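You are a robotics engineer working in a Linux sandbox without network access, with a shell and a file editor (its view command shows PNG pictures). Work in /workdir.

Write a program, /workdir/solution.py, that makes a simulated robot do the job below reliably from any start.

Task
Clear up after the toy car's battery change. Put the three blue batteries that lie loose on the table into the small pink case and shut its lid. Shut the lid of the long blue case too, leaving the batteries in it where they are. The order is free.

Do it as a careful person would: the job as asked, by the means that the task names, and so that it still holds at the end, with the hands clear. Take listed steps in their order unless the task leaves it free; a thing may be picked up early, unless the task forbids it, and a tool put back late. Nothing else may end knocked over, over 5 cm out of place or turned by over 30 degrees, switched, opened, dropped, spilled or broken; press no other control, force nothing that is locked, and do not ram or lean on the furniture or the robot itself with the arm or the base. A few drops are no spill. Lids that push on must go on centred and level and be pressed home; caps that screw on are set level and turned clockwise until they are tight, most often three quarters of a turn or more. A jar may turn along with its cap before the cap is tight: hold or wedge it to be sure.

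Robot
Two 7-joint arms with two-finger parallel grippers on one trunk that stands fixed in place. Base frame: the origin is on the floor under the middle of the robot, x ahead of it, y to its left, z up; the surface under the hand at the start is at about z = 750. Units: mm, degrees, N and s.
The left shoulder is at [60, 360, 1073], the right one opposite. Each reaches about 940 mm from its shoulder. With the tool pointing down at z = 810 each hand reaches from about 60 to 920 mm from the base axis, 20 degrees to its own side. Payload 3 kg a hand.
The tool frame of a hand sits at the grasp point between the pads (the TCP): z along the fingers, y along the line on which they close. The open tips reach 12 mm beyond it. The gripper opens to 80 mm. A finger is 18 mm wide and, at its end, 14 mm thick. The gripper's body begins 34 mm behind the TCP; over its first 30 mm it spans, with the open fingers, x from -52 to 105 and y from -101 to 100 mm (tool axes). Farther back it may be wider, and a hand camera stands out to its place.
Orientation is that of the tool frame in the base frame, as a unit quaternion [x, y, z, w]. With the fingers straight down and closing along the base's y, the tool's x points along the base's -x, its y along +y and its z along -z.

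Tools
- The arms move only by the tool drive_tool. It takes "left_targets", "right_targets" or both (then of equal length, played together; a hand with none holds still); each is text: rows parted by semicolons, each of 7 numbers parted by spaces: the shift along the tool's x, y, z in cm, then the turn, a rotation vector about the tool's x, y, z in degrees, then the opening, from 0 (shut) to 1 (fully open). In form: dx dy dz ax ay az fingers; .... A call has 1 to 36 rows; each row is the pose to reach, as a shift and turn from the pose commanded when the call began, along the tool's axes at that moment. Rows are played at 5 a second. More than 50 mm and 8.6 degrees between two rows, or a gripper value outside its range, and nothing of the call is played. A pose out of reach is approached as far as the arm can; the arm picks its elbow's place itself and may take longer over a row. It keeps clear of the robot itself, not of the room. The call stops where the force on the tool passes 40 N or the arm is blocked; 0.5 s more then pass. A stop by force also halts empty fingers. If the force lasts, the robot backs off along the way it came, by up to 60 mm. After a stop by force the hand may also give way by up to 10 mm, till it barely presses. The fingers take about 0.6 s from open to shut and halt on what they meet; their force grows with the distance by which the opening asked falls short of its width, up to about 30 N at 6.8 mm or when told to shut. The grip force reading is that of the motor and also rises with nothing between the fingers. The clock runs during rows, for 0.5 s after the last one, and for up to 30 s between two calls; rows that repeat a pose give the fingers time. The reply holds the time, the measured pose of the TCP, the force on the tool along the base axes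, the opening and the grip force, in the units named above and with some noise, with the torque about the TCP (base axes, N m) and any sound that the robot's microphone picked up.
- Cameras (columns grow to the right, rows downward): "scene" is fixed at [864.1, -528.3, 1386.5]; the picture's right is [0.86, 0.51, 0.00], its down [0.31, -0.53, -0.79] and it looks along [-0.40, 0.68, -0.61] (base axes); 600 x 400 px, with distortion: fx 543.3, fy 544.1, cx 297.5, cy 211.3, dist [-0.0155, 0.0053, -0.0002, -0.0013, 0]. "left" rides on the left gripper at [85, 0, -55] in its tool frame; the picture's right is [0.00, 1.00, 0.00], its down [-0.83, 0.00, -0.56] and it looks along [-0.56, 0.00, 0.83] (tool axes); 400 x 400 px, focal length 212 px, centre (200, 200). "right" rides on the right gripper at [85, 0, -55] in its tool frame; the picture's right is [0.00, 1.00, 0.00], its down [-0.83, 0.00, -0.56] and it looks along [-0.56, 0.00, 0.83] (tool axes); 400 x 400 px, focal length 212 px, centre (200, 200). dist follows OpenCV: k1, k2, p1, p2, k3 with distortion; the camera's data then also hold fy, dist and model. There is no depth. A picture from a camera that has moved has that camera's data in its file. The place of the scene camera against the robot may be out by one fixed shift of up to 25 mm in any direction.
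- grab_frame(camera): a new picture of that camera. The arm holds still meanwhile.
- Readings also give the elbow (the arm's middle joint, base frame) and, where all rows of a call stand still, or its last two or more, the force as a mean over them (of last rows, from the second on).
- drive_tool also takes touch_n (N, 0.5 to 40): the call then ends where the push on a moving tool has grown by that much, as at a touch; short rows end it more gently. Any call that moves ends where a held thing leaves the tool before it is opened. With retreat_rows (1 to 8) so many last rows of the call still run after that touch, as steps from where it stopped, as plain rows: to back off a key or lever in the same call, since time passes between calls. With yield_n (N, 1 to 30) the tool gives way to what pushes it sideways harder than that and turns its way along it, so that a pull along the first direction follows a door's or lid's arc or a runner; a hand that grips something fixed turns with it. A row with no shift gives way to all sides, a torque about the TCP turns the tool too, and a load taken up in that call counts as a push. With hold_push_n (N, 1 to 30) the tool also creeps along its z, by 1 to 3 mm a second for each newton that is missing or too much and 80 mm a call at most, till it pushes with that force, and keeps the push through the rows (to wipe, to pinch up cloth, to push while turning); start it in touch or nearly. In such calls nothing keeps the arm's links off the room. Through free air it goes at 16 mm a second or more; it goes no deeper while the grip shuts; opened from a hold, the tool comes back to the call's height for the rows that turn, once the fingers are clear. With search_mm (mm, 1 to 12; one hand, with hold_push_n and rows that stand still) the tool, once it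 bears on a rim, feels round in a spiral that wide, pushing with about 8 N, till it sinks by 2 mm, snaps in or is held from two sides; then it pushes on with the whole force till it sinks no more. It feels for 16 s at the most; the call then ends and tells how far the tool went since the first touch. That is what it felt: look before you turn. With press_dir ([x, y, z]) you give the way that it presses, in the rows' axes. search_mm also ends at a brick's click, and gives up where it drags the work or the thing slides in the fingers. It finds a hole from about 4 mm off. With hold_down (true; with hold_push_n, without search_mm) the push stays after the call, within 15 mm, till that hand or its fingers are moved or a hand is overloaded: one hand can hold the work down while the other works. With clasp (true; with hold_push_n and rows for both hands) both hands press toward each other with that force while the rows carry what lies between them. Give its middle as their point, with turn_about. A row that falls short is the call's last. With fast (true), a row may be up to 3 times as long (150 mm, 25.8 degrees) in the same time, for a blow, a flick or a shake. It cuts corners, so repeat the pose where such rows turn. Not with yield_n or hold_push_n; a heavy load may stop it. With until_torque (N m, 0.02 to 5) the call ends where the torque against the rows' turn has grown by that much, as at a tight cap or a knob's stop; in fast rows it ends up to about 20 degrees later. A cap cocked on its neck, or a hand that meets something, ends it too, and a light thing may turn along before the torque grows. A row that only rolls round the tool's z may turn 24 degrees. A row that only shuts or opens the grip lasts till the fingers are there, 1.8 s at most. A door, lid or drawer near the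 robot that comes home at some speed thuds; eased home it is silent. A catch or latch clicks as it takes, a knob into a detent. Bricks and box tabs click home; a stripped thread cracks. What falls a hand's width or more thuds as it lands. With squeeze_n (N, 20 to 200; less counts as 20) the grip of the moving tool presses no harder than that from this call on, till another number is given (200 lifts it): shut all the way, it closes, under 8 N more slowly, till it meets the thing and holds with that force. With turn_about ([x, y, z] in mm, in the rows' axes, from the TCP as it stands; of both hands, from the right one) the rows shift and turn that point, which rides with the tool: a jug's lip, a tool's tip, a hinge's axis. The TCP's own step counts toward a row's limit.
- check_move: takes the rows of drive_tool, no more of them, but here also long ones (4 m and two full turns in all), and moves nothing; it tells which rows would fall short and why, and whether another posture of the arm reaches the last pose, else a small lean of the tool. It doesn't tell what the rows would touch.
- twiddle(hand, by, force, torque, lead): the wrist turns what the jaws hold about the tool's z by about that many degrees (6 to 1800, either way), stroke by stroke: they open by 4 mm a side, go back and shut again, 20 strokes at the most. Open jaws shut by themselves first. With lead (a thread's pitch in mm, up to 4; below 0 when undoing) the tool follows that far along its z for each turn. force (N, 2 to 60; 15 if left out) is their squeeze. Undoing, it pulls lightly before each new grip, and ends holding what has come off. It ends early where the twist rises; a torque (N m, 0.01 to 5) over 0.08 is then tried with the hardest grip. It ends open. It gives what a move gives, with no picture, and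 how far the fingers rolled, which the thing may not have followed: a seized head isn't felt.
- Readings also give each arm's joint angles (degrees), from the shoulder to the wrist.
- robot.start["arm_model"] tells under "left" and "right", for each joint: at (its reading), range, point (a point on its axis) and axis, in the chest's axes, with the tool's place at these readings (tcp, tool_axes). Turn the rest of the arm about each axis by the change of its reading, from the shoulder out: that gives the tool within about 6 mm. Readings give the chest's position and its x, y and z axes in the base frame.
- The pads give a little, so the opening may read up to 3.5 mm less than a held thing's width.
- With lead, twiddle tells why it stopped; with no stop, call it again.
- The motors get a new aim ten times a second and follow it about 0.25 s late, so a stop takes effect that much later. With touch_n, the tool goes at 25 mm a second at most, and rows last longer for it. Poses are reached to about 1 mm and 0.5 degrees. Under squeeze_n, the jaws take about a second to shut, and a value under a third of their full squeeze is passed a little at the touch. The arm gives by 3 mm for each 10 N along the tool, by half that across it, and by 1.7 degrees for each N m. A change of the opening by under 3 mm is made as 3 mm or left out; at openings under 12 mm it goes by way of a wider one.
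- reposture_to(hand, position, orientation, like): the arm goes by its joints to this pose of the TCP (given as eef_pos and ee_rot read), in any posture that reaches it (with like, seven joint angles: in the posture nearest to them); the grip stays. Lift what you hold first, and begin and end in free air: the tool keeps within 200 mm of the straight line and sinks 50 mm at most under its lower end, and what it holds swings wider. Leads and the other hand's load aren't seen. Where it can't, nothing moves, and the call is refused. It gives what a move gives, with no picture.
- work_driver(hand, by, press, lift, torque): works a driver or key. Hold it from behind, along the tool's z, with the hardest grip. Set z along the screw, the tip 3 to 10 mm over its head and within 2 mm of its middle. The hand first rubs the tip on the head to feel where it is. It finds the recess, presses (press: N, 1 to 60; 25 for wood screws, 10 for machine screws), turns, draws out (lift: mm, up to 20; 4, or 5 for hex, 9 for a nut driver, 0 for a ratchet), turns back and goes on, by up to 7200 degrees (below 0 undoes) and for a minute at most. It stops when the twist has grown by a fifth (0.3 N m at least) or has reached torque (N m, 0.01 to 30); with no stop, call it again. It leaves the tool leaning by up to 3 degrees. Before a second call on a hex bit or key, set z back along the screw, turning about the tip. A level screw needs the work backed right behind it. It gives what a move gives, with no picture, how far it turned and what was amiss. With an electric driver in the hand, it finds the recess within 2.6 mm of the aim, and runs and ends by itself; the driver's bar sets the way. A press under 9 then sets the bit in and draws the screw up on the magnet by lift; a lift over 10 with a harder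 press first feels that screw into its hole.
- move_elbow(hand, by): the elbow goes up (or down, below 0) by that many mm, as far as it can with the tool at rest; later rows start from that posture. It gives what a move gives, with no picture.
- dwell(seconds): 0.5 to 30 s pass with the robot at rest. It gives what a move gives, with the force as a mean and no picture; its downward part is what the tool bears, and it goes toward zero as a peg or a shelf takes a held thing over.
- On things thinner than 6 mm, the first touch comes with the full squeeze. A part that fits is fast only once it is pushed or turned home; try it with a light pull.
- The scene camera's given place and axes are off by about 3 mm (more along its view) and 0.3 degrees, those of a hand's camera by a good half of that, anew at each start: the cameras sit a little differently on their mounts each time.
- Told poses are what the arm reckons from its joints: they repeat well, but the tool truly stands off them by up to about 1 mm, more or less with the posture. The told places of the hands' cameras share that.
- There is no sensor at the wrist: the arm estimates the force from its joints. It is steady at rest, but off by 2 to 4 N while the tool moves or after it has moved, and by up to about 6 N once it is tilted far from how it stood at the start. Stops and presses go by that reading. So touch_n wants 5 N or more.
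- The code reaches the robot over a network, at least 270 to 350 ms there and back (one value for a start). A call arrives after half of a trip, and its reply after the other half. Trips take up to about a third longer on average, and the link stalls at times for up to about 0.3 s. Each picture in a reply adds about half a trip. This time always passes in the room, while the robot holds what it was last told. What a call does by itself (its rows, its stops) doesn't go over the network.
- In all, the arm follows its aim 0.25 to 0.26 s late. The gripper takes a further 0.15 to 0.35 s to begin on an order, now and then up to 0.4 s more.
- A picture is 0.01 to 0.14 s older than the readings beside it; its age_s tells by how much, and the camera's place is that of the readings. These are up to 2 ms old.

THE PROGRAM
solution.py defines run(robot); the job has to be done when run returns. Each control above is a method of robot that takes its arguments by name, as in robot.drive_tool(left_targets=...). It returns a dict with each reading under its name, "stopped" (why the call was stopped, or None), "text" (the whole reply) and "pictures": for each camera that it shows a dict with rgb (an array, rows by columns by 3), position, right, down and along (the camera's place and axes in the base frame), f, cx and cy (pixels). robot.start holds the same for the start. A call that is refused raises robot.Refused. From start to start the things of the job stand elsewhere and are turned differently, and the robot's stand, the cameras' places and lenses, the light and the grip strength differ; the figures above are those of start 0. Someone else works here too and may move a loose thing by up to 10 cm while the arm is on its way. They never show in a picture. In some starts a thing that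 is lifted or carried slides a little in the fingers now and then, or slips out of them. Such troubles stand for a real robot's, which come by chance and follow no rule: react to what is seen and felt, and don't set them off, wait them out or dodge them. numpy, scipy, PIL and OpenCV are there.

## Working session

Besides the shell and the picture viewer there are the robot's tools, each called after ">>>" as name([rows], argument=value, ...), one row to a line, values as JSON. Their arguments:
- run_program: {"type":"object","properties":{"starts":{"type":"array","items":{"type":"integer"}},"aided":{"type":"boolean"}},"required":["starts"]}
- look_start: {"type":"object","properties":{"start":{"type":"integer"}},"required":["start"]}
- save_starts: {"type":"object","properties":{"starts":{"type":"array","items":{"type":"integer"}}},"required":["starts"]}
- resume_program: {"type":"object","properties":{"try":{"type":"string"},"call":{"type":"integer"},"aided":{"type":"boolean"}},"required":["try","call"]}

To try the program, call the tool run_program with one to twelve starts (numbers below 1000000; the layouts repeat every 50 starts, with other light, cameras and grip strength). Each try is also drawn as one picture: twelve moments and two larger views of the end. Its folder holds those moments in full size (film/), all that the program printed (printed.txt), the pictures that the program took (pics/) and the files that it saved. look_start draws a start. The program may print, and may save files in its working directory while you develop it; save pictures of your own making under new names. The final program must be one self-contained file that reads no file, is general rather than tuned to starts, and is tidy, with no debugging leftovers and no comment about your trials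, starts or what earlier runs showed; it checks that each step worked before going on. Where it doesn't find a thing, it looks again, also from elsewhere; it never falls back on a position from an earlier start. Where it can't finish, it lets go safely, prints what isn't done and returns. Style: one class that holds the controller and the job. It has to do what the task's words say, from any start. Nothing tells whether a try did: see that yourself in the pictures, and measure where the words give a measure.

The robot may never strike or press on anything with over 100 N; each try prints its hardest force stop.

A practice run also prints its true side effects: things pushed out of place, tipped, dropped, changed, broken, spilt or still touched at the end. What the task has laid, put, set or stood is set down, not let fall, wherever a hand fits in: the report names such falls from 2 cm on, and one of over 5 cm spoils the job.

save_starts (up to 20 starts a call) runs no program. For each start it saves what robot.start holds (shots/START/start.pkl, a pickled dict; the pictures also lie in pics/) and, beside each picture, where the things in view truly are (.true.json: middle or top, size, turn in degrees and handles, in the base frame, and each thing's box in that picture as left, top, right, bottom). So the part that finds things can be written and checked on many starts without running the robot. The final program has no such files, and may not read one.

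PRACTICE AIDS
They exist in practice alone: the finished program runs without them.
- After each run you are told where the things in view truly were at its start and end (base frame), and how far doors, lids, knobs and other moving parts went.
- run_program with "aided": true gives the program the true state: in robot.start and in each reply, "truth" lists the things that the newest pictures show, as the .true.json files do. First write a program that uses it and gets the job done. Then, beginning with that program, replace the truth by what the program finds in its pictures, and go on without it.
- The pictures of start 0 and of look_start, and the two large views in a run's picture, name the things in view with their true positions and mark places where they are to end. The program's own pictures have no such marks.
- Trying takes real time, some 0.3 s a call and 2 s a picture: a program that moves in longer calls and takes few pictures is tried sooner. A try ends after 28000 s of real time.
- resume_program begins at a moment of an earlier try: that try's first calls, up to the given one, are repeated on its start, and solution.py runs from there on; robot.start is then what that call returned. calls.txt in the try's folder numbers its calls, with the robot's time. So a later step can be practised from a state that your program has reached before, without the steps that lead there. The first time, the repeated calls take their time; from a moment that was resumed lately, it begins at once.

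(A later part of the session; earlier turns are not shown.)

```bash
cd /workdir; sed -n 1,420p solution.py
```

```text
"""Put the three loose batteries into the pink case and shut the lids of both cases.

Things are found by fitting their outlines to the pictures of the hand cameras. Each tool
pose is the cheapest of many candidates that is in reach and keeps the hand clear.

Lengths are in mm and angles in degrees, in the base frame unless said otherwise.
A battery's pose is (x, y, heading of its white end); a case's pose is
(x, y, heading from its middle to its hinge, angle of its lid).
"""
import itertools
from collections import Counter
from functools import partial
from types import SimpleNamespace

import cv2
import numpy as np
from scipy import ndimage, optimize
from scipy.spatial.transform import Rotation

# The things of the job.
TABLE = 750.0
BATTERY_COUNT = 3
BATTERY_RADIUS, BATTERY_HALF = 7.0, 25.0
WHITE_FROM = 9.0             # where the white end begins, from the battery's middle
CASES = {"pink": SimpleNamespace(length=112.0, width=88.0, height=22.0),
         "blue": SimpleNamespace(length=200.0, width=74.0, height=20.0)}
WALL, CORNER, BEVEL = 4.0, 8.0, 2.0
LID_DEPTH, TAB_HALF, TAB_REACH = 9.0, 12.0, 5.0   # the tab is the latch in the middle of the lid's front
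LID_STOP = 95.0
CLUTTER_TOP = TABLE + 65.0   # what else lies on the table is taken to be this high

# The robot. Boxes are pairs of corners in the tool frame, a finger's from the face of its pad.
HANDS = {"left": 1.0, "right": -1.0}
FINGER_BOXES = np.array([[[-9, 0, -8], [9, 14, 12]], [[-10, 4, -18], [10, 18, -8]],
                         [[-10, 8, -34], [10, 27, -18]]], float)
BODY_BOXES = np.array([[[-24, -102, -56], [24, 102, -34]], [[-28, -102, -78], [28, 102, -56]],
                       [[-32, -102, -112], [32, 102, -78]], [[-52, -16, -80], [-28, 16, -45]],
                       [[78, -14, -82], [107, 14, -49]], [[30, -8, -98], [80, 8, -68]],
                       [[-44, -44, -160], [44, 90, -107]]], float)
TIP = FINGER_BOXES[0, 1]
FINGER_SHAPE = np.array([[(0.4, 9.9), (15.3, 9.9), (15.3, -4.6), (0.4, -4.6)],      # (y, z) as it is seen
                         [(6.6, -4.6), (15.3, -4.6), (32.3, -24.0), (15.0, -24.0)]])
FULL_OPENING = 80.0
CAMERA_PLACE, CAMERA_AXIS = np.array([85.0, 0.0, -55.0]), np.array([-0.56, 0.0, 0.83])
WRIST_BACK, WRIST_ASIDE, WRIST_RADIUS = 207.0, 88.0, 65.0
EASY_STRETCH, FULL_STRETCH = 660.0, 714.0    # from the shoulder to the wrist
EASY_POSTURE = np.array([0.0, 15.0, 0.0, 110.0, 0.0, 60.0, 0.0])
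JOINT_MARGIN = 8.0
LEVER = 300.0                # the length that counts as much as a radian

# Moving. Poses are (x, y, z, yaw, pitch) of the left hand, mirrored for the right.
PARKED = (380, 450, 1120, 0, 0)
SURVEYS = (((560, 260, 1120, 0, 15), (720, 260, 1100, 0, 25), (500, 40, 1120, 0, 15)),
           ((400, 330, 1060, 0, 30), (620, 380, 1060, 0, 10), (700, 120, 1040, 0, 5), (420, 80, 1060, 0, 30)))
TRAVEL_FLOOR = TABLE + 172.0  # between places, the whole hand stays above this
EASY_PITCH = -10.0            # leans the hand away from an open lid in front of it
TOUCH = 6.0
MAX_DROP = 16.0               # how far a battery may sink when it is let go
NUDGE, NUDGE_TURN = 40.0, 22.0  # how far the pink case may be moved to bring it within reach
MAX_STEPS, MAX_SETBACKS = 40, 5
RELAY_COST = 3.0              # of setting a battery down in between, to take it better
HARD_COST, MAX_COST = 7.0, 20.0

# Seeing.
MAP_STEP = 2.0
MAP_X, MAP_Y = np.arange(200.0, 1100.0, MAP_STEP), np.arange(-640.0, 640.0, MAP_STEP)
MAP = np.stack(np.meshgrid(MAP_X, MAP_Y, indexing="ij"), axis=-1)
GOOD_MATCH = 0.42             # of an outline to a picture, where 1 is perfect
FINE = 2                      # outlines are fitted on pictures enlarged this many times

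UP = np.array([0.0, 0.0, 1.0])


def norm(vectors):
    return np.sqrt(np.einsum("...i,...i", vectors, vectors))


def heading(angle):
    """Level unit vector(s) pointing that many degrees from the base's x."""
    angle = np.radians(angle)
    return np.stack([np.cos(angle), np.sin(angle), np.zeros_like(angle)], axis=-1)


def bearing(vector):
    return np.degrees(np.arctan2(vector[..., 1], vector[..., 0]))


def wrap(angle, period=360.0):
    return (angle + period / 2) % period - period / 2


def ramp(value, low, high):
    """0 up to low, 1 from high on, linear between."""
    return np.clip((value - low) / (high - low), 0.0, 1.0)


def lifted(points, height):
    """The x and y of the points, at that height."""
    return np.concatenate([points[..., :2], np.broadcast_to(height, points.shape[:-1])[..., None]], axis=-1)


def combinations(*choices):
    """Every combination of the choices, as one array for each of them."""
    return [column.ravel() for column in np.meshgrid(*choices, indexing="ij")]


def tool_turn(yaw, pitch, roll=0.0):
    """Rotation(s) of a tool that points down with its -x towards yaw, then pitches and rolls."""
    angles = np.stack(np.broadcast_arrays(yaw, np.add(roll, 0.0) * -1, np.add(pitch, 180.0)), axis=-1)
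    return Rotation.from_euler("ZXY", angles, degrees=True).as_matrix()


def box_points(box, spacing=np.inf):
    """Points on the faces of a box, at most that far apart; by default only its corners."""
    lines = [np.linspace(low, high, 2 + int((high - low) / spacing)) for low, high in box.T]
    points = np.column_stack(combinations(*lines))
    return points[(points[:, None] == box).any(axis=(1, 2))]


class BatteryTidier:
    """The job and the controller that does it. A step that fails raises RuntimeError."""

    def __init__(self, robot):
        self.robot = robot
        self.readings = robot.start
        self.arms = {hand: self.read_arm(robot.start, hand) for hand in HANDS}
        self.openings = dict.fromkeys(HANDS, FULL_OPENING)
        self.hands_out = set(HANDS)
        self.hand_points = self.sample_hand()
        self.wood = {}                            # the table's colour in each camera
        self.mounts = {}                          # how far each camera sits off its told place
        self.cases = dict.fromkeys(CASES)         # poses; None while unknown
        self.latched, self.fetched, self.clicked = set(), False, False
        self.loose, self.packed = [], []          # poses of the batteries
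        self.laid = 0                             # how often one was let go in the pink case
        self.grip = None                          # how a battery sits in a hand
        self.clutter = np.full(MAP.shape[:2], np.inf)
        self.surveys = 0
        self.misses = []                          # plans that did not work out

    # ------------------------------------------------------------------ the job

    def do_job(self):
        """Work off the open steps, retrying those that fail; then let go, withdraw and report."""
        setbacks = Counter()
        for _ in range(MAX_STEPS):
            steps = [step for step in self.open_steps() if setbacks[step[0]] < MAX_SETBACKS]
            if not steps:
                break
            if not self.attempt(*steps[0]):
                setbacks[steps[0][0]] += 1
        for _ in range(MAX_SETBACKS):
            if self.grip:
                self.attempt("put the battery back on the table", partial(self.put_down, self.plan_staging))
        for hand in sorted(self.hands_out):
            self.attempt(f"withdraw the {hand} hand", partial(self.park, hand))
        undone = [f"the {name} case is not shut" for name in CASES if name not in self.latched]
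        if len(self.packed) < BATTERY_COUNT:
            undone.append(f"only {len(self.packed)} of {BATTERY_COUNT} batteries were seen in the pink case")
        print("Not done: " + "; ".join(undone) if undone else "Done: batteries packed, both lids shut.")

    def open_steps(self):
        """The steps that are due and possible now, the most urgent first."""
        lacking = len(self.packed) < BATTERY_COUNT
        known = [name for name, pose in self.cases.items() if pose is not None]
        if len(known) < len(CASES) or (lacking and not self.loose and not self.grip):
            yield "find the things", self.survey
        if self.grip:
            if "pink" in known:
                yield f"put down battery {len(self.packed) + 1}", partial(self.put_down, self.plan_delivery)
            return
        # The blue lid comes first: shut, it is out of the way and guards its batteries.
        if "blue" in known and "blue" not in self.latched:
            yield "shut the blue case", partial(self.shut, "blue")
        if "pink" in known and lacking and self.loose:
            yield f"pick up battery {len(self.packed) + 1}", self.pick_up
        # If all were laid in the case and none turns up elsewhere, one that does not show is taken to be in it.
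        all_in = not lacking or (self.laid >= BATTERY_COUNT and not self.loose)
        if "pink" in known and all_in and "pink" not in self.latched:
            yield "shut the pink case", partial(self.shut, "pink")

    def attempt(self, name, step):
        try:
            step()
        except (RuntimeError, self.robot.Refused) as trouble:
            print(f"Could not {name}: {trouble}")
            return False
        return True

    def survey(self):
        """Look over the whole table with both hands, from other places than last time."""
        views = []
        for hand, side in HANDS.items():
            poses = SURVEYS[self.surveys % len(SURVEYS)]
            for x, y, z, yaw, pitch in poses:
                self.travel(hand, np.array([x, side * y, z], float), tool_turn(side * yaw, pitch))
                views.append(self.look(hand))
            if hand not in self.mounts:
                self.calibrate(hand, views[-len(poses):])
        self.surveys += 1
        for name in CASES:
            self.cases[name] = self.find_case(name, views, 0.0 if name in self.latched else 90.0)
        self.clutter = self.find_clutter(views)
        self.loose = []
        self.note_batteries(views)
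        missing = [f"the {name} case" for name, pose in self.cases.items() if pose is None]
        if not missing and len(self.loose) + bool(self.grip) + len(self.packed) != BATTERY_COUNT:
            self.seek_case("pink")
        if len(self.packed) < BATTERY_COUNT and not self.loose and not self.grip:
            missing.append("a loose battery")
        if missing:
            raise RuntimeError("no sight of " + " or ".join(missing))

    def pick_up(self):
        """Grasp and lift the handiest loose battery, unless the pink case must first come nearer."""
        prospects = self.packing_prospects(self.cases["pink"])
        if not self.fetched and (not prospects or (not self.packed and self.least_cost(prospects) > HARD_COST)):
            return self.fetch_case()
        if not prospects:
            raise RuntimeError("neither hand could lay it in the case")
        plan = self.close_in(partial(self.plan_pick, prospects), self.sight_battery)
        hand, battery = plan.hand, plan.anchor
        if self.lower(hand, plan.path[0], plan.turn) > 2.5:
            self.miss(plan, "the fingers met something above the table")
        point, turn = self.pose(hand)
        self.set_fingers(hand, 0.0)
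        if abs(self.width(hand) - plan.width) > 4.0:
            self.set_fingers(hand, plan.opening)
            self.miss(plan, "the fingers did not close on the battery")
        # The pads centre the battery and turn it square to themselves.
        axis = heading(battery[2]) @ turn * ([0, 1, 0] if plan.width > BATTERY_HALF else [1, 0, 1])
        middle = (lifted(battery, self.floor_at(battery) + BATTERY_RADIUS) - point) @ turn * [1, 0, 1]
        self.grip = SimpleNamespace(hand=hand, width=plan.width, middle=middle, axis=axis / norm(axis),
                                    prospect=self.least_cost(prospects))
        self.loose = [other for other in self.loose if other is not battery]
        self.rise(hand)

    def put_down(self, make_plan):
        """Set the held battery down as planned, and look whether it lies there."""
        plan = self.close_in(make_plan, self.sight_place)
        hand, count = plan.hand, len(self.packed)
        short = self.lower(hand, plan.path[0] - 2 * UP, plan.turn) - 2
        if short > max(MAX_DROP - plan.drop, 4.0) + min(3.0 * len(self.misses), 9.0):
            self.miss(plan, "the battery or a finger came to rest too high")
        eased = self.pose(hand)[0] + 2.5 * UP
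        self.drive(hand, [eased, eased + plan.path[1] - plan.path[0]], step=4.0)
        self.grip = None
        self.set_fingers(hand, self.width(hand) + 6.0)
        self.rise(hand)
        view = self.look(hand)
        if not plan.case:
            self.note_batteries([view], plan.anchor)
            return
        self.packed, self.laid = [], self.laid + 1
        if self.sight_case("pink", view) is not None:
            self.note_batteries([view], plan.anchor)
        if len(self.packed) != count + 1:
            self.seek_case("pink")
        if len(self.packed) <= count:
            raise RuntimeError("it is not to be seen in the case")

    def fetch_case(self):
        """Bring the pink case within better reach."""
        plan = self.close_in(self.plan_fetching, lambda plan: self.sight_case("pink", self.look(plan.hand)))
        hand = plan.hand
        if self.lower(hand, plan.path[0], plan.turn) > 2.5:
            self.miss(plan, "the fingers met the top of the lid")
        self.set_fingers(hand, 0.0)
        self.fetched = self.width(hand) > 1.0
        if self.fetched:
            twist = Rotation.from_euler("z", wrap(plan.goal[2] - plan.anchor[2]), degrees=True).as_matrix()
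            self.drive(hand, [plan.path[1]], twist @ plan.turn, step=4.0, touch_n=2 * TOUCH)
            self.cases["pink"] = plan.goal
        self.set_fingers(hand, plan.opening)
        self.seek_case("pink")
        if not self.fetched:
            self.miss(plan, "the fingers did not close on the lid")

    def shut(self, name):
        """Sweep the lid over with shut fingers, then press it straight down till it latches."""
        count = min(len(self.packed), BATTERY_COUNT)
        plan = self.close_in(partial(self.plan_shutting, name),
                             lambda plan: self.sight_case(name, self.look(plan.hand)))
        if name == "pink" and len(self.packed) < count:
            raise RuntimeError("a battery is no longer to be seen in it")
        hand, home = plan.hand, plan.path[-1]
        if self.lower(hand, plan.path[0], plan.turn) > 3.0:
            self.miss(plan, "the fingers met something behind the lid")
        self.clicked = False
        self.drive(hand, plan.path[1:-1], touch_n=2 * TOUCH)
        swept = norm(self.pose(hand)[0] - plan.path[-2]) < 5.0
        for force in (15.0, 28.0):
            if swept and not self.clicked:
                self.drive(hand, [home - UP * force / 2.5], step=2.0, touch_n=force)
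                self.drive(hand, [plan.path[-2]])
        self.rise(hand)
        self.cases[name] = np.append(self.cases[name][:3], 0.0 if swept else 60.0)
        self.seek_case(name)
        if not self.clicked or self.cases[name][3] > 15.0:
            self.miss(plan, "the lid has not latched")
        self.latched.add(name)

    def close_in(self, make_plan, sight):
        """Bring a hand close above its work, looking twice on the way; returns the plan."""
        for _ in range(5):
            plan = make_plan()
            self.travel(plan.hand, plan.hover, plan.turn, plan.joints)
            if not self.follow(plan, sight(plan)):
                continue
            halfway = lifted(plan.path[0], min(plan.path[0][2] + 65.0, plan.hover[2]))
            self.openings[plan.hand] = 0.0 if self.grip else plan.opening
            if self.lower(plan.hand, halfway, plan.turn) > 3.0:
                self.miss(plan, "the hand met something on its way down")
            if self.follow(plan, sight(plan)):
                return plan
        raise RuntimeError("things are not where they were last seen")

    @staticmethod
    def follow(plan, pose):
        """Shift a plan to where its thing is now seen; False if it has to be made anew."""
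        if pose is None:
            return False
        twist = wrap(pose[2] - plan.anchor[2])
        if norm(pose[:2] - plan.anchor[:2]) > 7.0 or abs(twist) > 7.0:
            return False
        turn = Rotation.from_euler("z", twist, degrees=True).as_matrix()
        plan.path = lifted(pose, 0.0) + (plan.path - lifted(plan.anchor, 0.0)) @ turn.T
        plan.turn, plan.anchor = turn @ plan.turn, pose
        return True

    def miss(self, plan, reason):
        """Back away from a plan that failed and keep later plans from repeating it."""
        self.misses.append(plan)
        self.rise(plan.hand)
        raise RuntimeError(reason)

    # ------------------------------------------------------------------ keeping track of things

    def sight_battery(self, plan):
        """The pose of the battery that the hand is after; None if it or a case has moved."""
        view = self.look(plan.hand)
        self.note_batteries([view], plan.anchor)
        battery = min(self.loose, key=lambda pose: norm(pose[:2] - plan.anchor[:2]), default=None)
        if battery is None or norm(battery[:2] - plan.anchor[:2]) > BATTERY_HALF:
            self.note_batteries([self.look_at(plan.anchor, TABLE + 260)], plan.anchor)
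            return None
        for name, pose in self.cases.items():
            if pose is not None and norm(pose[:2] - battery[:2]) < 300 and self.case_is_gone(name, view):
                self.seek_case(name)
                return None
        return battery

    def sight_place(self, plan):
        """The pose of the place for the held battery; None if things have changed since the plan."""
        view = self.look(plan.hand)
        count = len(self.loose) + len(self.packed)
        pose = self.sight_case(plan.case, view) if plan.case else plan.anchor
        if pose is None:
            return None
        self.note_batteries([view], plan.path[0], radius=70.0)
        slid = norm(self.grip.middle - plan.middle) > 3.0
        return None if slid or len(self.loose) + len(self.packed) > count else pose

    def sight_case(self, name, view):
        """The pose of a case in the view; None if it took a look from elsewhere to find it."""
        pose = self.refit_case(name, [view], self.cases[name])
        if pose is None:
            self.seek_case(name)
        else:
            self.cases[name] = pose
        return pose

    def seek_case(self, name):
        """Look at a case from above, following it if it has moved, and count what is packed."""
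        pose, height = self.cases[name], TABLE + 200
        for _ in range(4):
            views = [self.look_at(pose, height, facing=pose[2])]
            found = self.refit_case(name, views, pose)
            if found is not None:
                self.cases[name] = found
                if name == "pink" and found[3] > 60:
                    self.packed = []
                    self.note_batteries(views, found)
                return
            found = self.find_case(name, views, pose[3], near=pose)
            pose, height = (pose, height + 60) if found is None else (found, TABLE + 200)
        self.cases[name] = None
        raise RuntimeError(f"the {name} case is lost from sight")

    def note_batteries(self, views, near=None, radius=160.0):
        """Bring the lists of batteries up to date; one that was loose at near must show again."""
        if near is not None:
            self.loose = [pose for pose in self.loose if norm(pose[:2] - near[:2]) > 10]
        found = self.find_batteries(views, near, radius)

        def others(poses):
            return [pose for pose in poses if not found or self.battery_gap(pose, np.array(found)).min() > -4]

        self.loose = others(self.loose) + [pose for pose in found if not self.within("pink", pose)]
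        self.packed = others(self.packed) + [pose for pose in found if self.within("pink", pose)]

    def within(self, name, points):
        """Whether points lie over the base of a case."""
        pose, case = self.cases[name], CASES[name]
        if pose is None:
            return np.zeros(points.shape[:-1], bool)
        (foot, axes), _ = self.case_frames(name, pose)
        return (abs((lifted(points, TABLE) - foot) @ axes[:2].T) < [case.length / 2, case.width / 2]).all(axis=-1)

    def floor_at(self, pose):
        return TABLE + WALL * self.within("pink", pose)

    # ------------------------------------------------------------------ planning

    def packing_prospects(self, pose):
        """How each hand that can would pack a well-held battery, with the pink case at that pose."""
        grips = [SimpleNamespace(hand=hand, width=2 * BATTERY_RADIUS, middle=np.array([0, 0, 8.0]),
                                 axis=tool_turn(0.0, EASY_PITCH)[0]) for hand in HANDS]
        return [plan for plan in (self.plan_packing(grip, pose) for grip in grips) if plan]
```

>>> run_program(starts=[30,31,32,33,34], aided=false)

```text
start 30: the program ran to its end; ended at 252 s after 86 calls; force stops 0; side effects: none; picture: runs/015_start30/film.png
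truly, at the start (base frame, mm): toy car battery middle [679.0, 184.0, 757.0], turned -100.0 degrees; pink case top [643.0, 33.0, 754.0], turned -21.0 degrees; toy car battery middle [556.0, 262.0, 757.0], turned -85.0 degrees; toy car battery middle [380.0, 190.0, 757.0], turned 0.0 degrees; pink case lid middle [661.0, 79.0, 818.0], turned to 90.0 degrees (shut 0.0, open 95.0); blue case lid middle [613.0, -250.0, 808.0], turned to 90.0 degrees (shut 0.0, open 95.0); new battery middle [550.0, -184.0, 761.0], turned -88.0 degrees; new battery middle [566.0, -186.0, 761.0], turned -91.0 degrees; new battery middle [583.0, -192.0, 761.0], turned 94.0 degrees; blue case middle [570.0, -250.0, 760.0], turned -90.0 degrees; rear wheel pair middle [694.0, -320.0, 764.0], turned to -0.0 degrees (shut 0.0, open 360.0); radio car middle [749.0, -320.0, 778.0], turned -90.0 degrees; plush bee middle [767.0, 367.0, 778.0]; reverse button middle [697.0, 483.0, 777.0], slid to -0.0 (shut 0.0, open 2.0); remote control middle [662.0, 490.0, 763.0], turned -86.0 degrees; forward button middle [696.0, 500.0, 777.0], slid to -0.0 (shut 0.0, open 2.0)
truly, at the end (base frame, mm): toy car battery middle [624.0, 39.0, 761.0], turned 69.0 degrees; pink case top [643.0, 32.0, 754.0], turned -21.0 degrees; toy car battery middle [655.0, 31.0, 761.0], turned -105.0 degrees; toy car battery middle [684.0, 19.0, 761.0], turned -107.0 degrees; pink case lid middle [643.0, 31.0, 777.0], turned to -0.0 degrees (shut 0.0, open 95.0); blue case lid middle [570.0, -250.0, 775.0], turned to -0.0 degrees (shut 0.0, open 95.0)
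truly, parts that move: pink case lid turns from 0 (shut) to 95 (open) degrees: 90 at the start, -0 to 90 on the way, -0 at the end; blue case lid turns from 0 (shut) to 95 (open) degrees: 90 at the start, -0 to 90 on the way, -0 at the end; rear wheel pair turns from 0 (shut) to 360 (open) degrees: -0 at the start, -0 to -0 on the way, -0 at the end; reverse button slides from 0 (shut) to 2 (open) mm: -0 at the start, -0 to -0 on the way, -0 at the end; forward button slides from 0 (shut) to 2 (open) mm: -0 at the start, -0 to -0 on the way, -0 at the end; front wheel pair turns from 0 (shut) to 360 (open) degrees: -0 at the start, -0 to -0 on the way, -0 at the end; clear case lid turns from 0 (shut) to 95 (open) degrees: -0 at the start, -0 to -0 on the way, -0 at the end
Done: batteries packed, both lids shut.

start 31: the program ran to its end; ended at 254 s after 88 calls; force stops 0; side effects: none; picture: runs/015_start31/film.png
truly, at the start (base frame, mm): toy car battery middle [645.0, -38.0, 757.0], turned 68.0 degrees; pink case top [536.0, -92.0, 754.0], turned -122.0 degrees; toy car battery middle [657.0, 175.0, 757.0], turned 25.0 degrees; toy car battery middle [561.0, 113.0, 757.0], turned -156.0 degrees; pink case lid middle [578.0, -119.0, 818.0], turned to 90.0 degrees (shut 0.0, open 95.0); blue case lid middle [663.0, -300.0, 808.0], turned to 90.0 degrees (shut 0.0, open 95.0); blue case middle [620.0, -300.0, 760.0], turned -90.0 degrees; new battery middle [600.0, -234.0, 761.0], turned -88.0 degrees; new battery middle [616.0, -236.0, 761.0], turned -91.0 degrees; new battery middle [633.0, -242.0, 761.0], turned 94.0 degrees; pink case middle [536.0, -92.0, 761.0], turned -122.0 degrees; rear wheel pair middle [774.0, -370.0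, 764.0], turned to -0.0 degrees (shut 0.0, open 360.0); radio car middle [829.0, -370.0, 778.0], turned -90.0 degrees; plush bee middle [817.0, 317.0, 778.0]; notebook middle [730.0, -630.0, 756.0], turned -6.0 degrees
truly, at the end (base frame, mm): toy car battery middle [522.0, -113.0, 761.0], turned 140.0 degrees; pink case top [537.0, -92.0, 754.0], turned -122.0 degrees; toy car battery middle [554.0, -71.0, 761.0], turned -35.0 degrees; toy car battery middle [557.0, -53.0, 761.0], turned -33.0 degrees; pink case lid middle [536.0, -91.0, 777.0], turned to -0.0 degrees (shut 0.0, open 95.0); blue case lid middle [619.0, -300.0, 775.0], turned to -0.0 degrees (shut 0.0, open 95.0)
truly, parts that move: pink case lid turns from 0 (shut) to 95 (open) degrees: 90 at the start, -0 to 90 on the way, -0 at the end; blue case lid turns from 0 (shut) to 95 (open) degrees: 90 at the start, -0 to 90 on the way, -0 at the end; rear wheel pair turns from 0 (shut) to 360 (open) degrees: -0 at the start, -0 to -0 on the way, -0 at the end; forward button slides from 0 (shut) to 2 (open) mm: -0 at the start, -0 to -0 on the way, -0 at the end; front wheel pair turns from 0 (shut) to 360 (open) degrees: -0 at the start, -0 to -0 on the way, -0 at the end; reverse button slides from 0 (shut) to 2 (open) mm: -0 at the start, -0 to -0 on the way, -0 at the end
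Could not put down battery 4: it is not to be seen in the case
Done: batteries packed, both lids shut.

start 32: the program ran to its end; ended at 264 s after 96 calls; force stops 0; side effects: none; picture: runs/015_start32/film.png
truly, at the start (base frame, mm): toy car battery middle [563.0, 272.0, 757.0], turned 79.0 degrees; pink case top [881.0, -93.0, 754.0], turned -4.0 degrees; toy car battery middle [525.0, 188.0, 757.0], turned -91.0 degrees; toy car battery middle [616.0, 56.0, 757.0], turned -39.0 degrees; pink case lid middle [885.0, -43.0, 818.0], turned to 90.0 degrees (shut 0.0, open 95.0); blue case lid middle [663.0, -250.0, 808.0], turned to 90.0 degrees (shut 0.0, open 95.0); blue case middle [620.0, -250.0, 760.0], turned -90.0 degrees; new battery middle [633.0, -192.0, 761.0], turned 94.0 degrees; new battery middle [616.0, -186.0, 761.0], turned -91.0 degrees; new battery middle [600.0, -184.0, 761.0], turned -88.0 degrees; plush bee middle [817.0, 367.0, 778.0]; reverse button middle [746.0, 484.0, 777.0], slid to -0.0 (shut 0.0, open 2.0); remote control middle [712.0, 490.0, 763.0], turned -86.0 degrees; forward button middle [745.0, 501.0, 777.0], slid to -0.0 (shut 0.0, open 2.0); notebook middle [730.0, -580.0, 756.0], turned -6.0 degrees; pink case middle [881.0, -93.0, 761.0], turned -4.0 degrees
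truly, at the end (base frame, mm): toy car battery middle [821.0, -94.0, 761.0], turned 64.0 degrees; pink case top [843.0, -107.0, 754.0], turned -26.0 degrees; toy car battery middle [863.0, -122.0, 761.0], turned -123.0 degrees; toy car battery middle [884.0, -123.0, 761.0], turned -116.0 degrees; pink case lid middle [842.0, -109.0, 777.0], turned to -0.0 degrees (shut 0.0, open 95.0); blue case lid middle [620.0, -250.0, 775.0], turned to -0.0 degrees (shut 0.0, open 95.0)
truly, parts that move: pink case lid turns from 0 (shut) to 95 (open) degrees: 90 at the start, -0 to 91.7 on the way, -0 at the end; blue case lid turns from 0 (shut) to 95 (open) degrees: 90 at the start, -0 to 90 on the way, -0 at the end; reverse button slides from 0 (shut) to 2 (open) mm: -0 at the start, -0 to -0 on the way, -0 at the end; forward button slides from 0 (shut) to 2 (open) mm: -0 at the start, -0 to -0 on the way, -0 at the end; front wheel pair turns from 0 (shut) to 360 (open) degrees: -0 at the start, -0 to -0 on the way, -0 at the end; rear wheel pair turns from 0 (shut) to 360 (open) degrees: -0 at the start, -0 to -0 on the way, -0 at the end
Done: batteries packed, both lids shut.

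start 33: the program ran to its end; ended at 244 s after 86 calls; force stops 0; side effects: none; picture: runs/015_start33/film.png
truly, at the start (base frame, mm): toy car battery middle [651.0, 32.0, 757.0], turned 95.0 degrees; pink case top [454.0, 28.0, 754.0], turned -68.0 degrees; toy car battery middle [750.0, 124.0, 757.0], turned 65.0 degrees; toy car battery middle [543.0, 180.0, 757.0], turned -104.0 degrees; pink case lid middle [500.0, 47.0, 818.0], turned to 90.0 degrees (shut 0.0, open 95.0); blue case lid middle [613.0, -200.0, 808.0], turned to 90.0 degrees (shut 0.0, open 95.0); new battery middle [550.0, -134.0, 761.0], turned -88.0 degrees; new battery middle [566.0, -136.0, 761.0], turned -91.0 degrees; new battery middle [583.0, -142.0, 761.0], turned 94.0 degrees; blue case middle [570.0, -200.0, 760.0], turned -90.0 degrees; pink case middle [454.0, 28.0, 761.0], turned -68.0 degrees; rear wheel pair middle [802.0, -270.0, 764.0], turned to -0.0 degrees (shut 0.0, open 360.0); plush bee middle [767.0, 417.0, 778.0]; radio car middle [857.0, -270.0, 778.0], turned -90.0 degrees
truly, at the end (base frame, mm): toy car battery middle [439.0, 68.0, 761.0], turned 19.0 degrees; pink case top [454.0, 28.0, 754.0], turned -68.0 degrees; toy car battery middle [458.0, 2.0, 761.0], turned -158.0 degrees; toy car battery middle [448.0, 34.0, 761.0], turned -157.0 degrees; pink case lid middle [453.0, 28.0, 777.0], turned to -0.0 degrees (shut 0.0, open 95.0); blue case lid middle [570.0, -200.0, 775.0], turned to -0.0 degrees (shut 0.0, open 95.0)
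truly, parts that move: pink case lid turns from 0 (shut) to 95 (open) degrees: 90 at the start, -0 to 90 on the way, -0 at the end; blue case lid turns from 0 (shut) to 95 (open) degrees: 90 at the start, -0 to 90 on the way, -0 at the end; rear wheel pair turns from 0 (shut) to 360 (open) degrees: -0 at the start, -0 to -0 on the way, -0 at the end; reverse button slides from 0 (shut) to 2 (open) mm: -0 at the start, -0 to -0 on the way, -0 at the end; forward button slides from 0 (shut) to 2 (open) mm: -0 at the start, -0 to -0 on the way, -0 at the end; front wheel pair turns from 0 (shut) to 360 (open) degrees: -0 at the start, -0 to -0 on the way, -0 at the end; test button slides from 0 (shut) to 3 (open) mm: -0 at the start, -0 to -0 on the way, -0 at the end; clear case lid turns from 0 (shut) to 95 (open) degrees: -0 at the start, -0 to -0 on the way, -0 at the end
Done: batteries packed, both lids shut.

start 34: the program ran to its end; ended at 232 s after 86 calls; force stops 0; side effects: none; picture: runs/015_start34/film.png
truly, at the start (base frame, mm): toy car battery middle [765.0, 269.0, 757.0], turned -142.0 degrees; pink case top [745.0, 83.0, 754.0], turned -86.0 degrees; toy car battery middle [547.0, 260.0, 757.0], turned -9.0 degrees; toy car battery middle [618.0, -34.0, 757.0], turned 96.0 degrees; pink case lid middle [795.0, 87.0, 818.0], turned to 90.0 degrees (shut 0.0, open 95.0); blue case lid middle [713.0, -250.0, 808.0], turned to 90.0 degrees (shut 0.0, open 95.0); new battery middle [650.0, -184.0, 761.0], turned -88.0 degrees; new battery middle [666.0, -186.0, 761.0], turned -91.0 degrees; new battery middle [683.0, -192.0, 761.0], turned 94.0 degrees; blue case middle [670.0, -250.0, 760.0], turned -90.0 degrees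; pink case middle [745.0, 83.0, 761.0], turned -86.0 degrees; plush bee middle [867.0, 367.0, 778.0]; remote control middle [762.0, 490.0, 763.0], turned -86.0 degrees; forward button middle [796.0, 500.0, 777.0], slid to -0.0 (shut 0.0, open 2.0)
truly, at the end (base frame, mm): toy car battery middle [742.0, 102.0, 761.0], turned -176.0 degrees; pink case top [745.0, 82.0, 754.0], turned -86.0 degrees; toy car battery middle [747.0, 37.0, 761.0], turned -176.0 degrees; toy car battery middle [744.0, 71.0, 761.0], turned -176.0 degrees; pink case lid middle [744.0, 82.0, 777.0], turned to -0.0 degrees (shut 0.0, open 95.0); blue case lid middle [669.0, -250.0, 775.0], turned to -0.0 degrees (shut 0.0, open 95.0)
truly, parts that move: pink case lid turns from 0 (shut) to 95 (open) degrees: 90 at the start, -0 to 90.1 on the way, -0 at the end; blue case lid turns from 0 (shut) to 95 (open) degrees: 90 at the start, -0 to 90 on the way, -0 at the end; forward button slides from 0 (shut) to 2 (open) mm: -0 at the start, -0 to -0 on the way, -0 at the end; reverse button slides from 0 (shut) to 2 (open) mm: -0 at the start, -0 to -0 on the way, -0 at the end; front wheel pair turns from 0 (shut) to 360 (open) degrees: -0 at the start, -0 to -0 on the way, -0 at the end; rear wheel pair turns from 0 (shut) to 360 (open) degrees: -0 at the start, -0 to -0 on the way, -0 at the end; clear case lid turns from 0 (shut) to 95 (open) degrees: -0 at the start, -0 to -0 on the way, -0 at the end
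Done: batteries packed, both lids shut.
```

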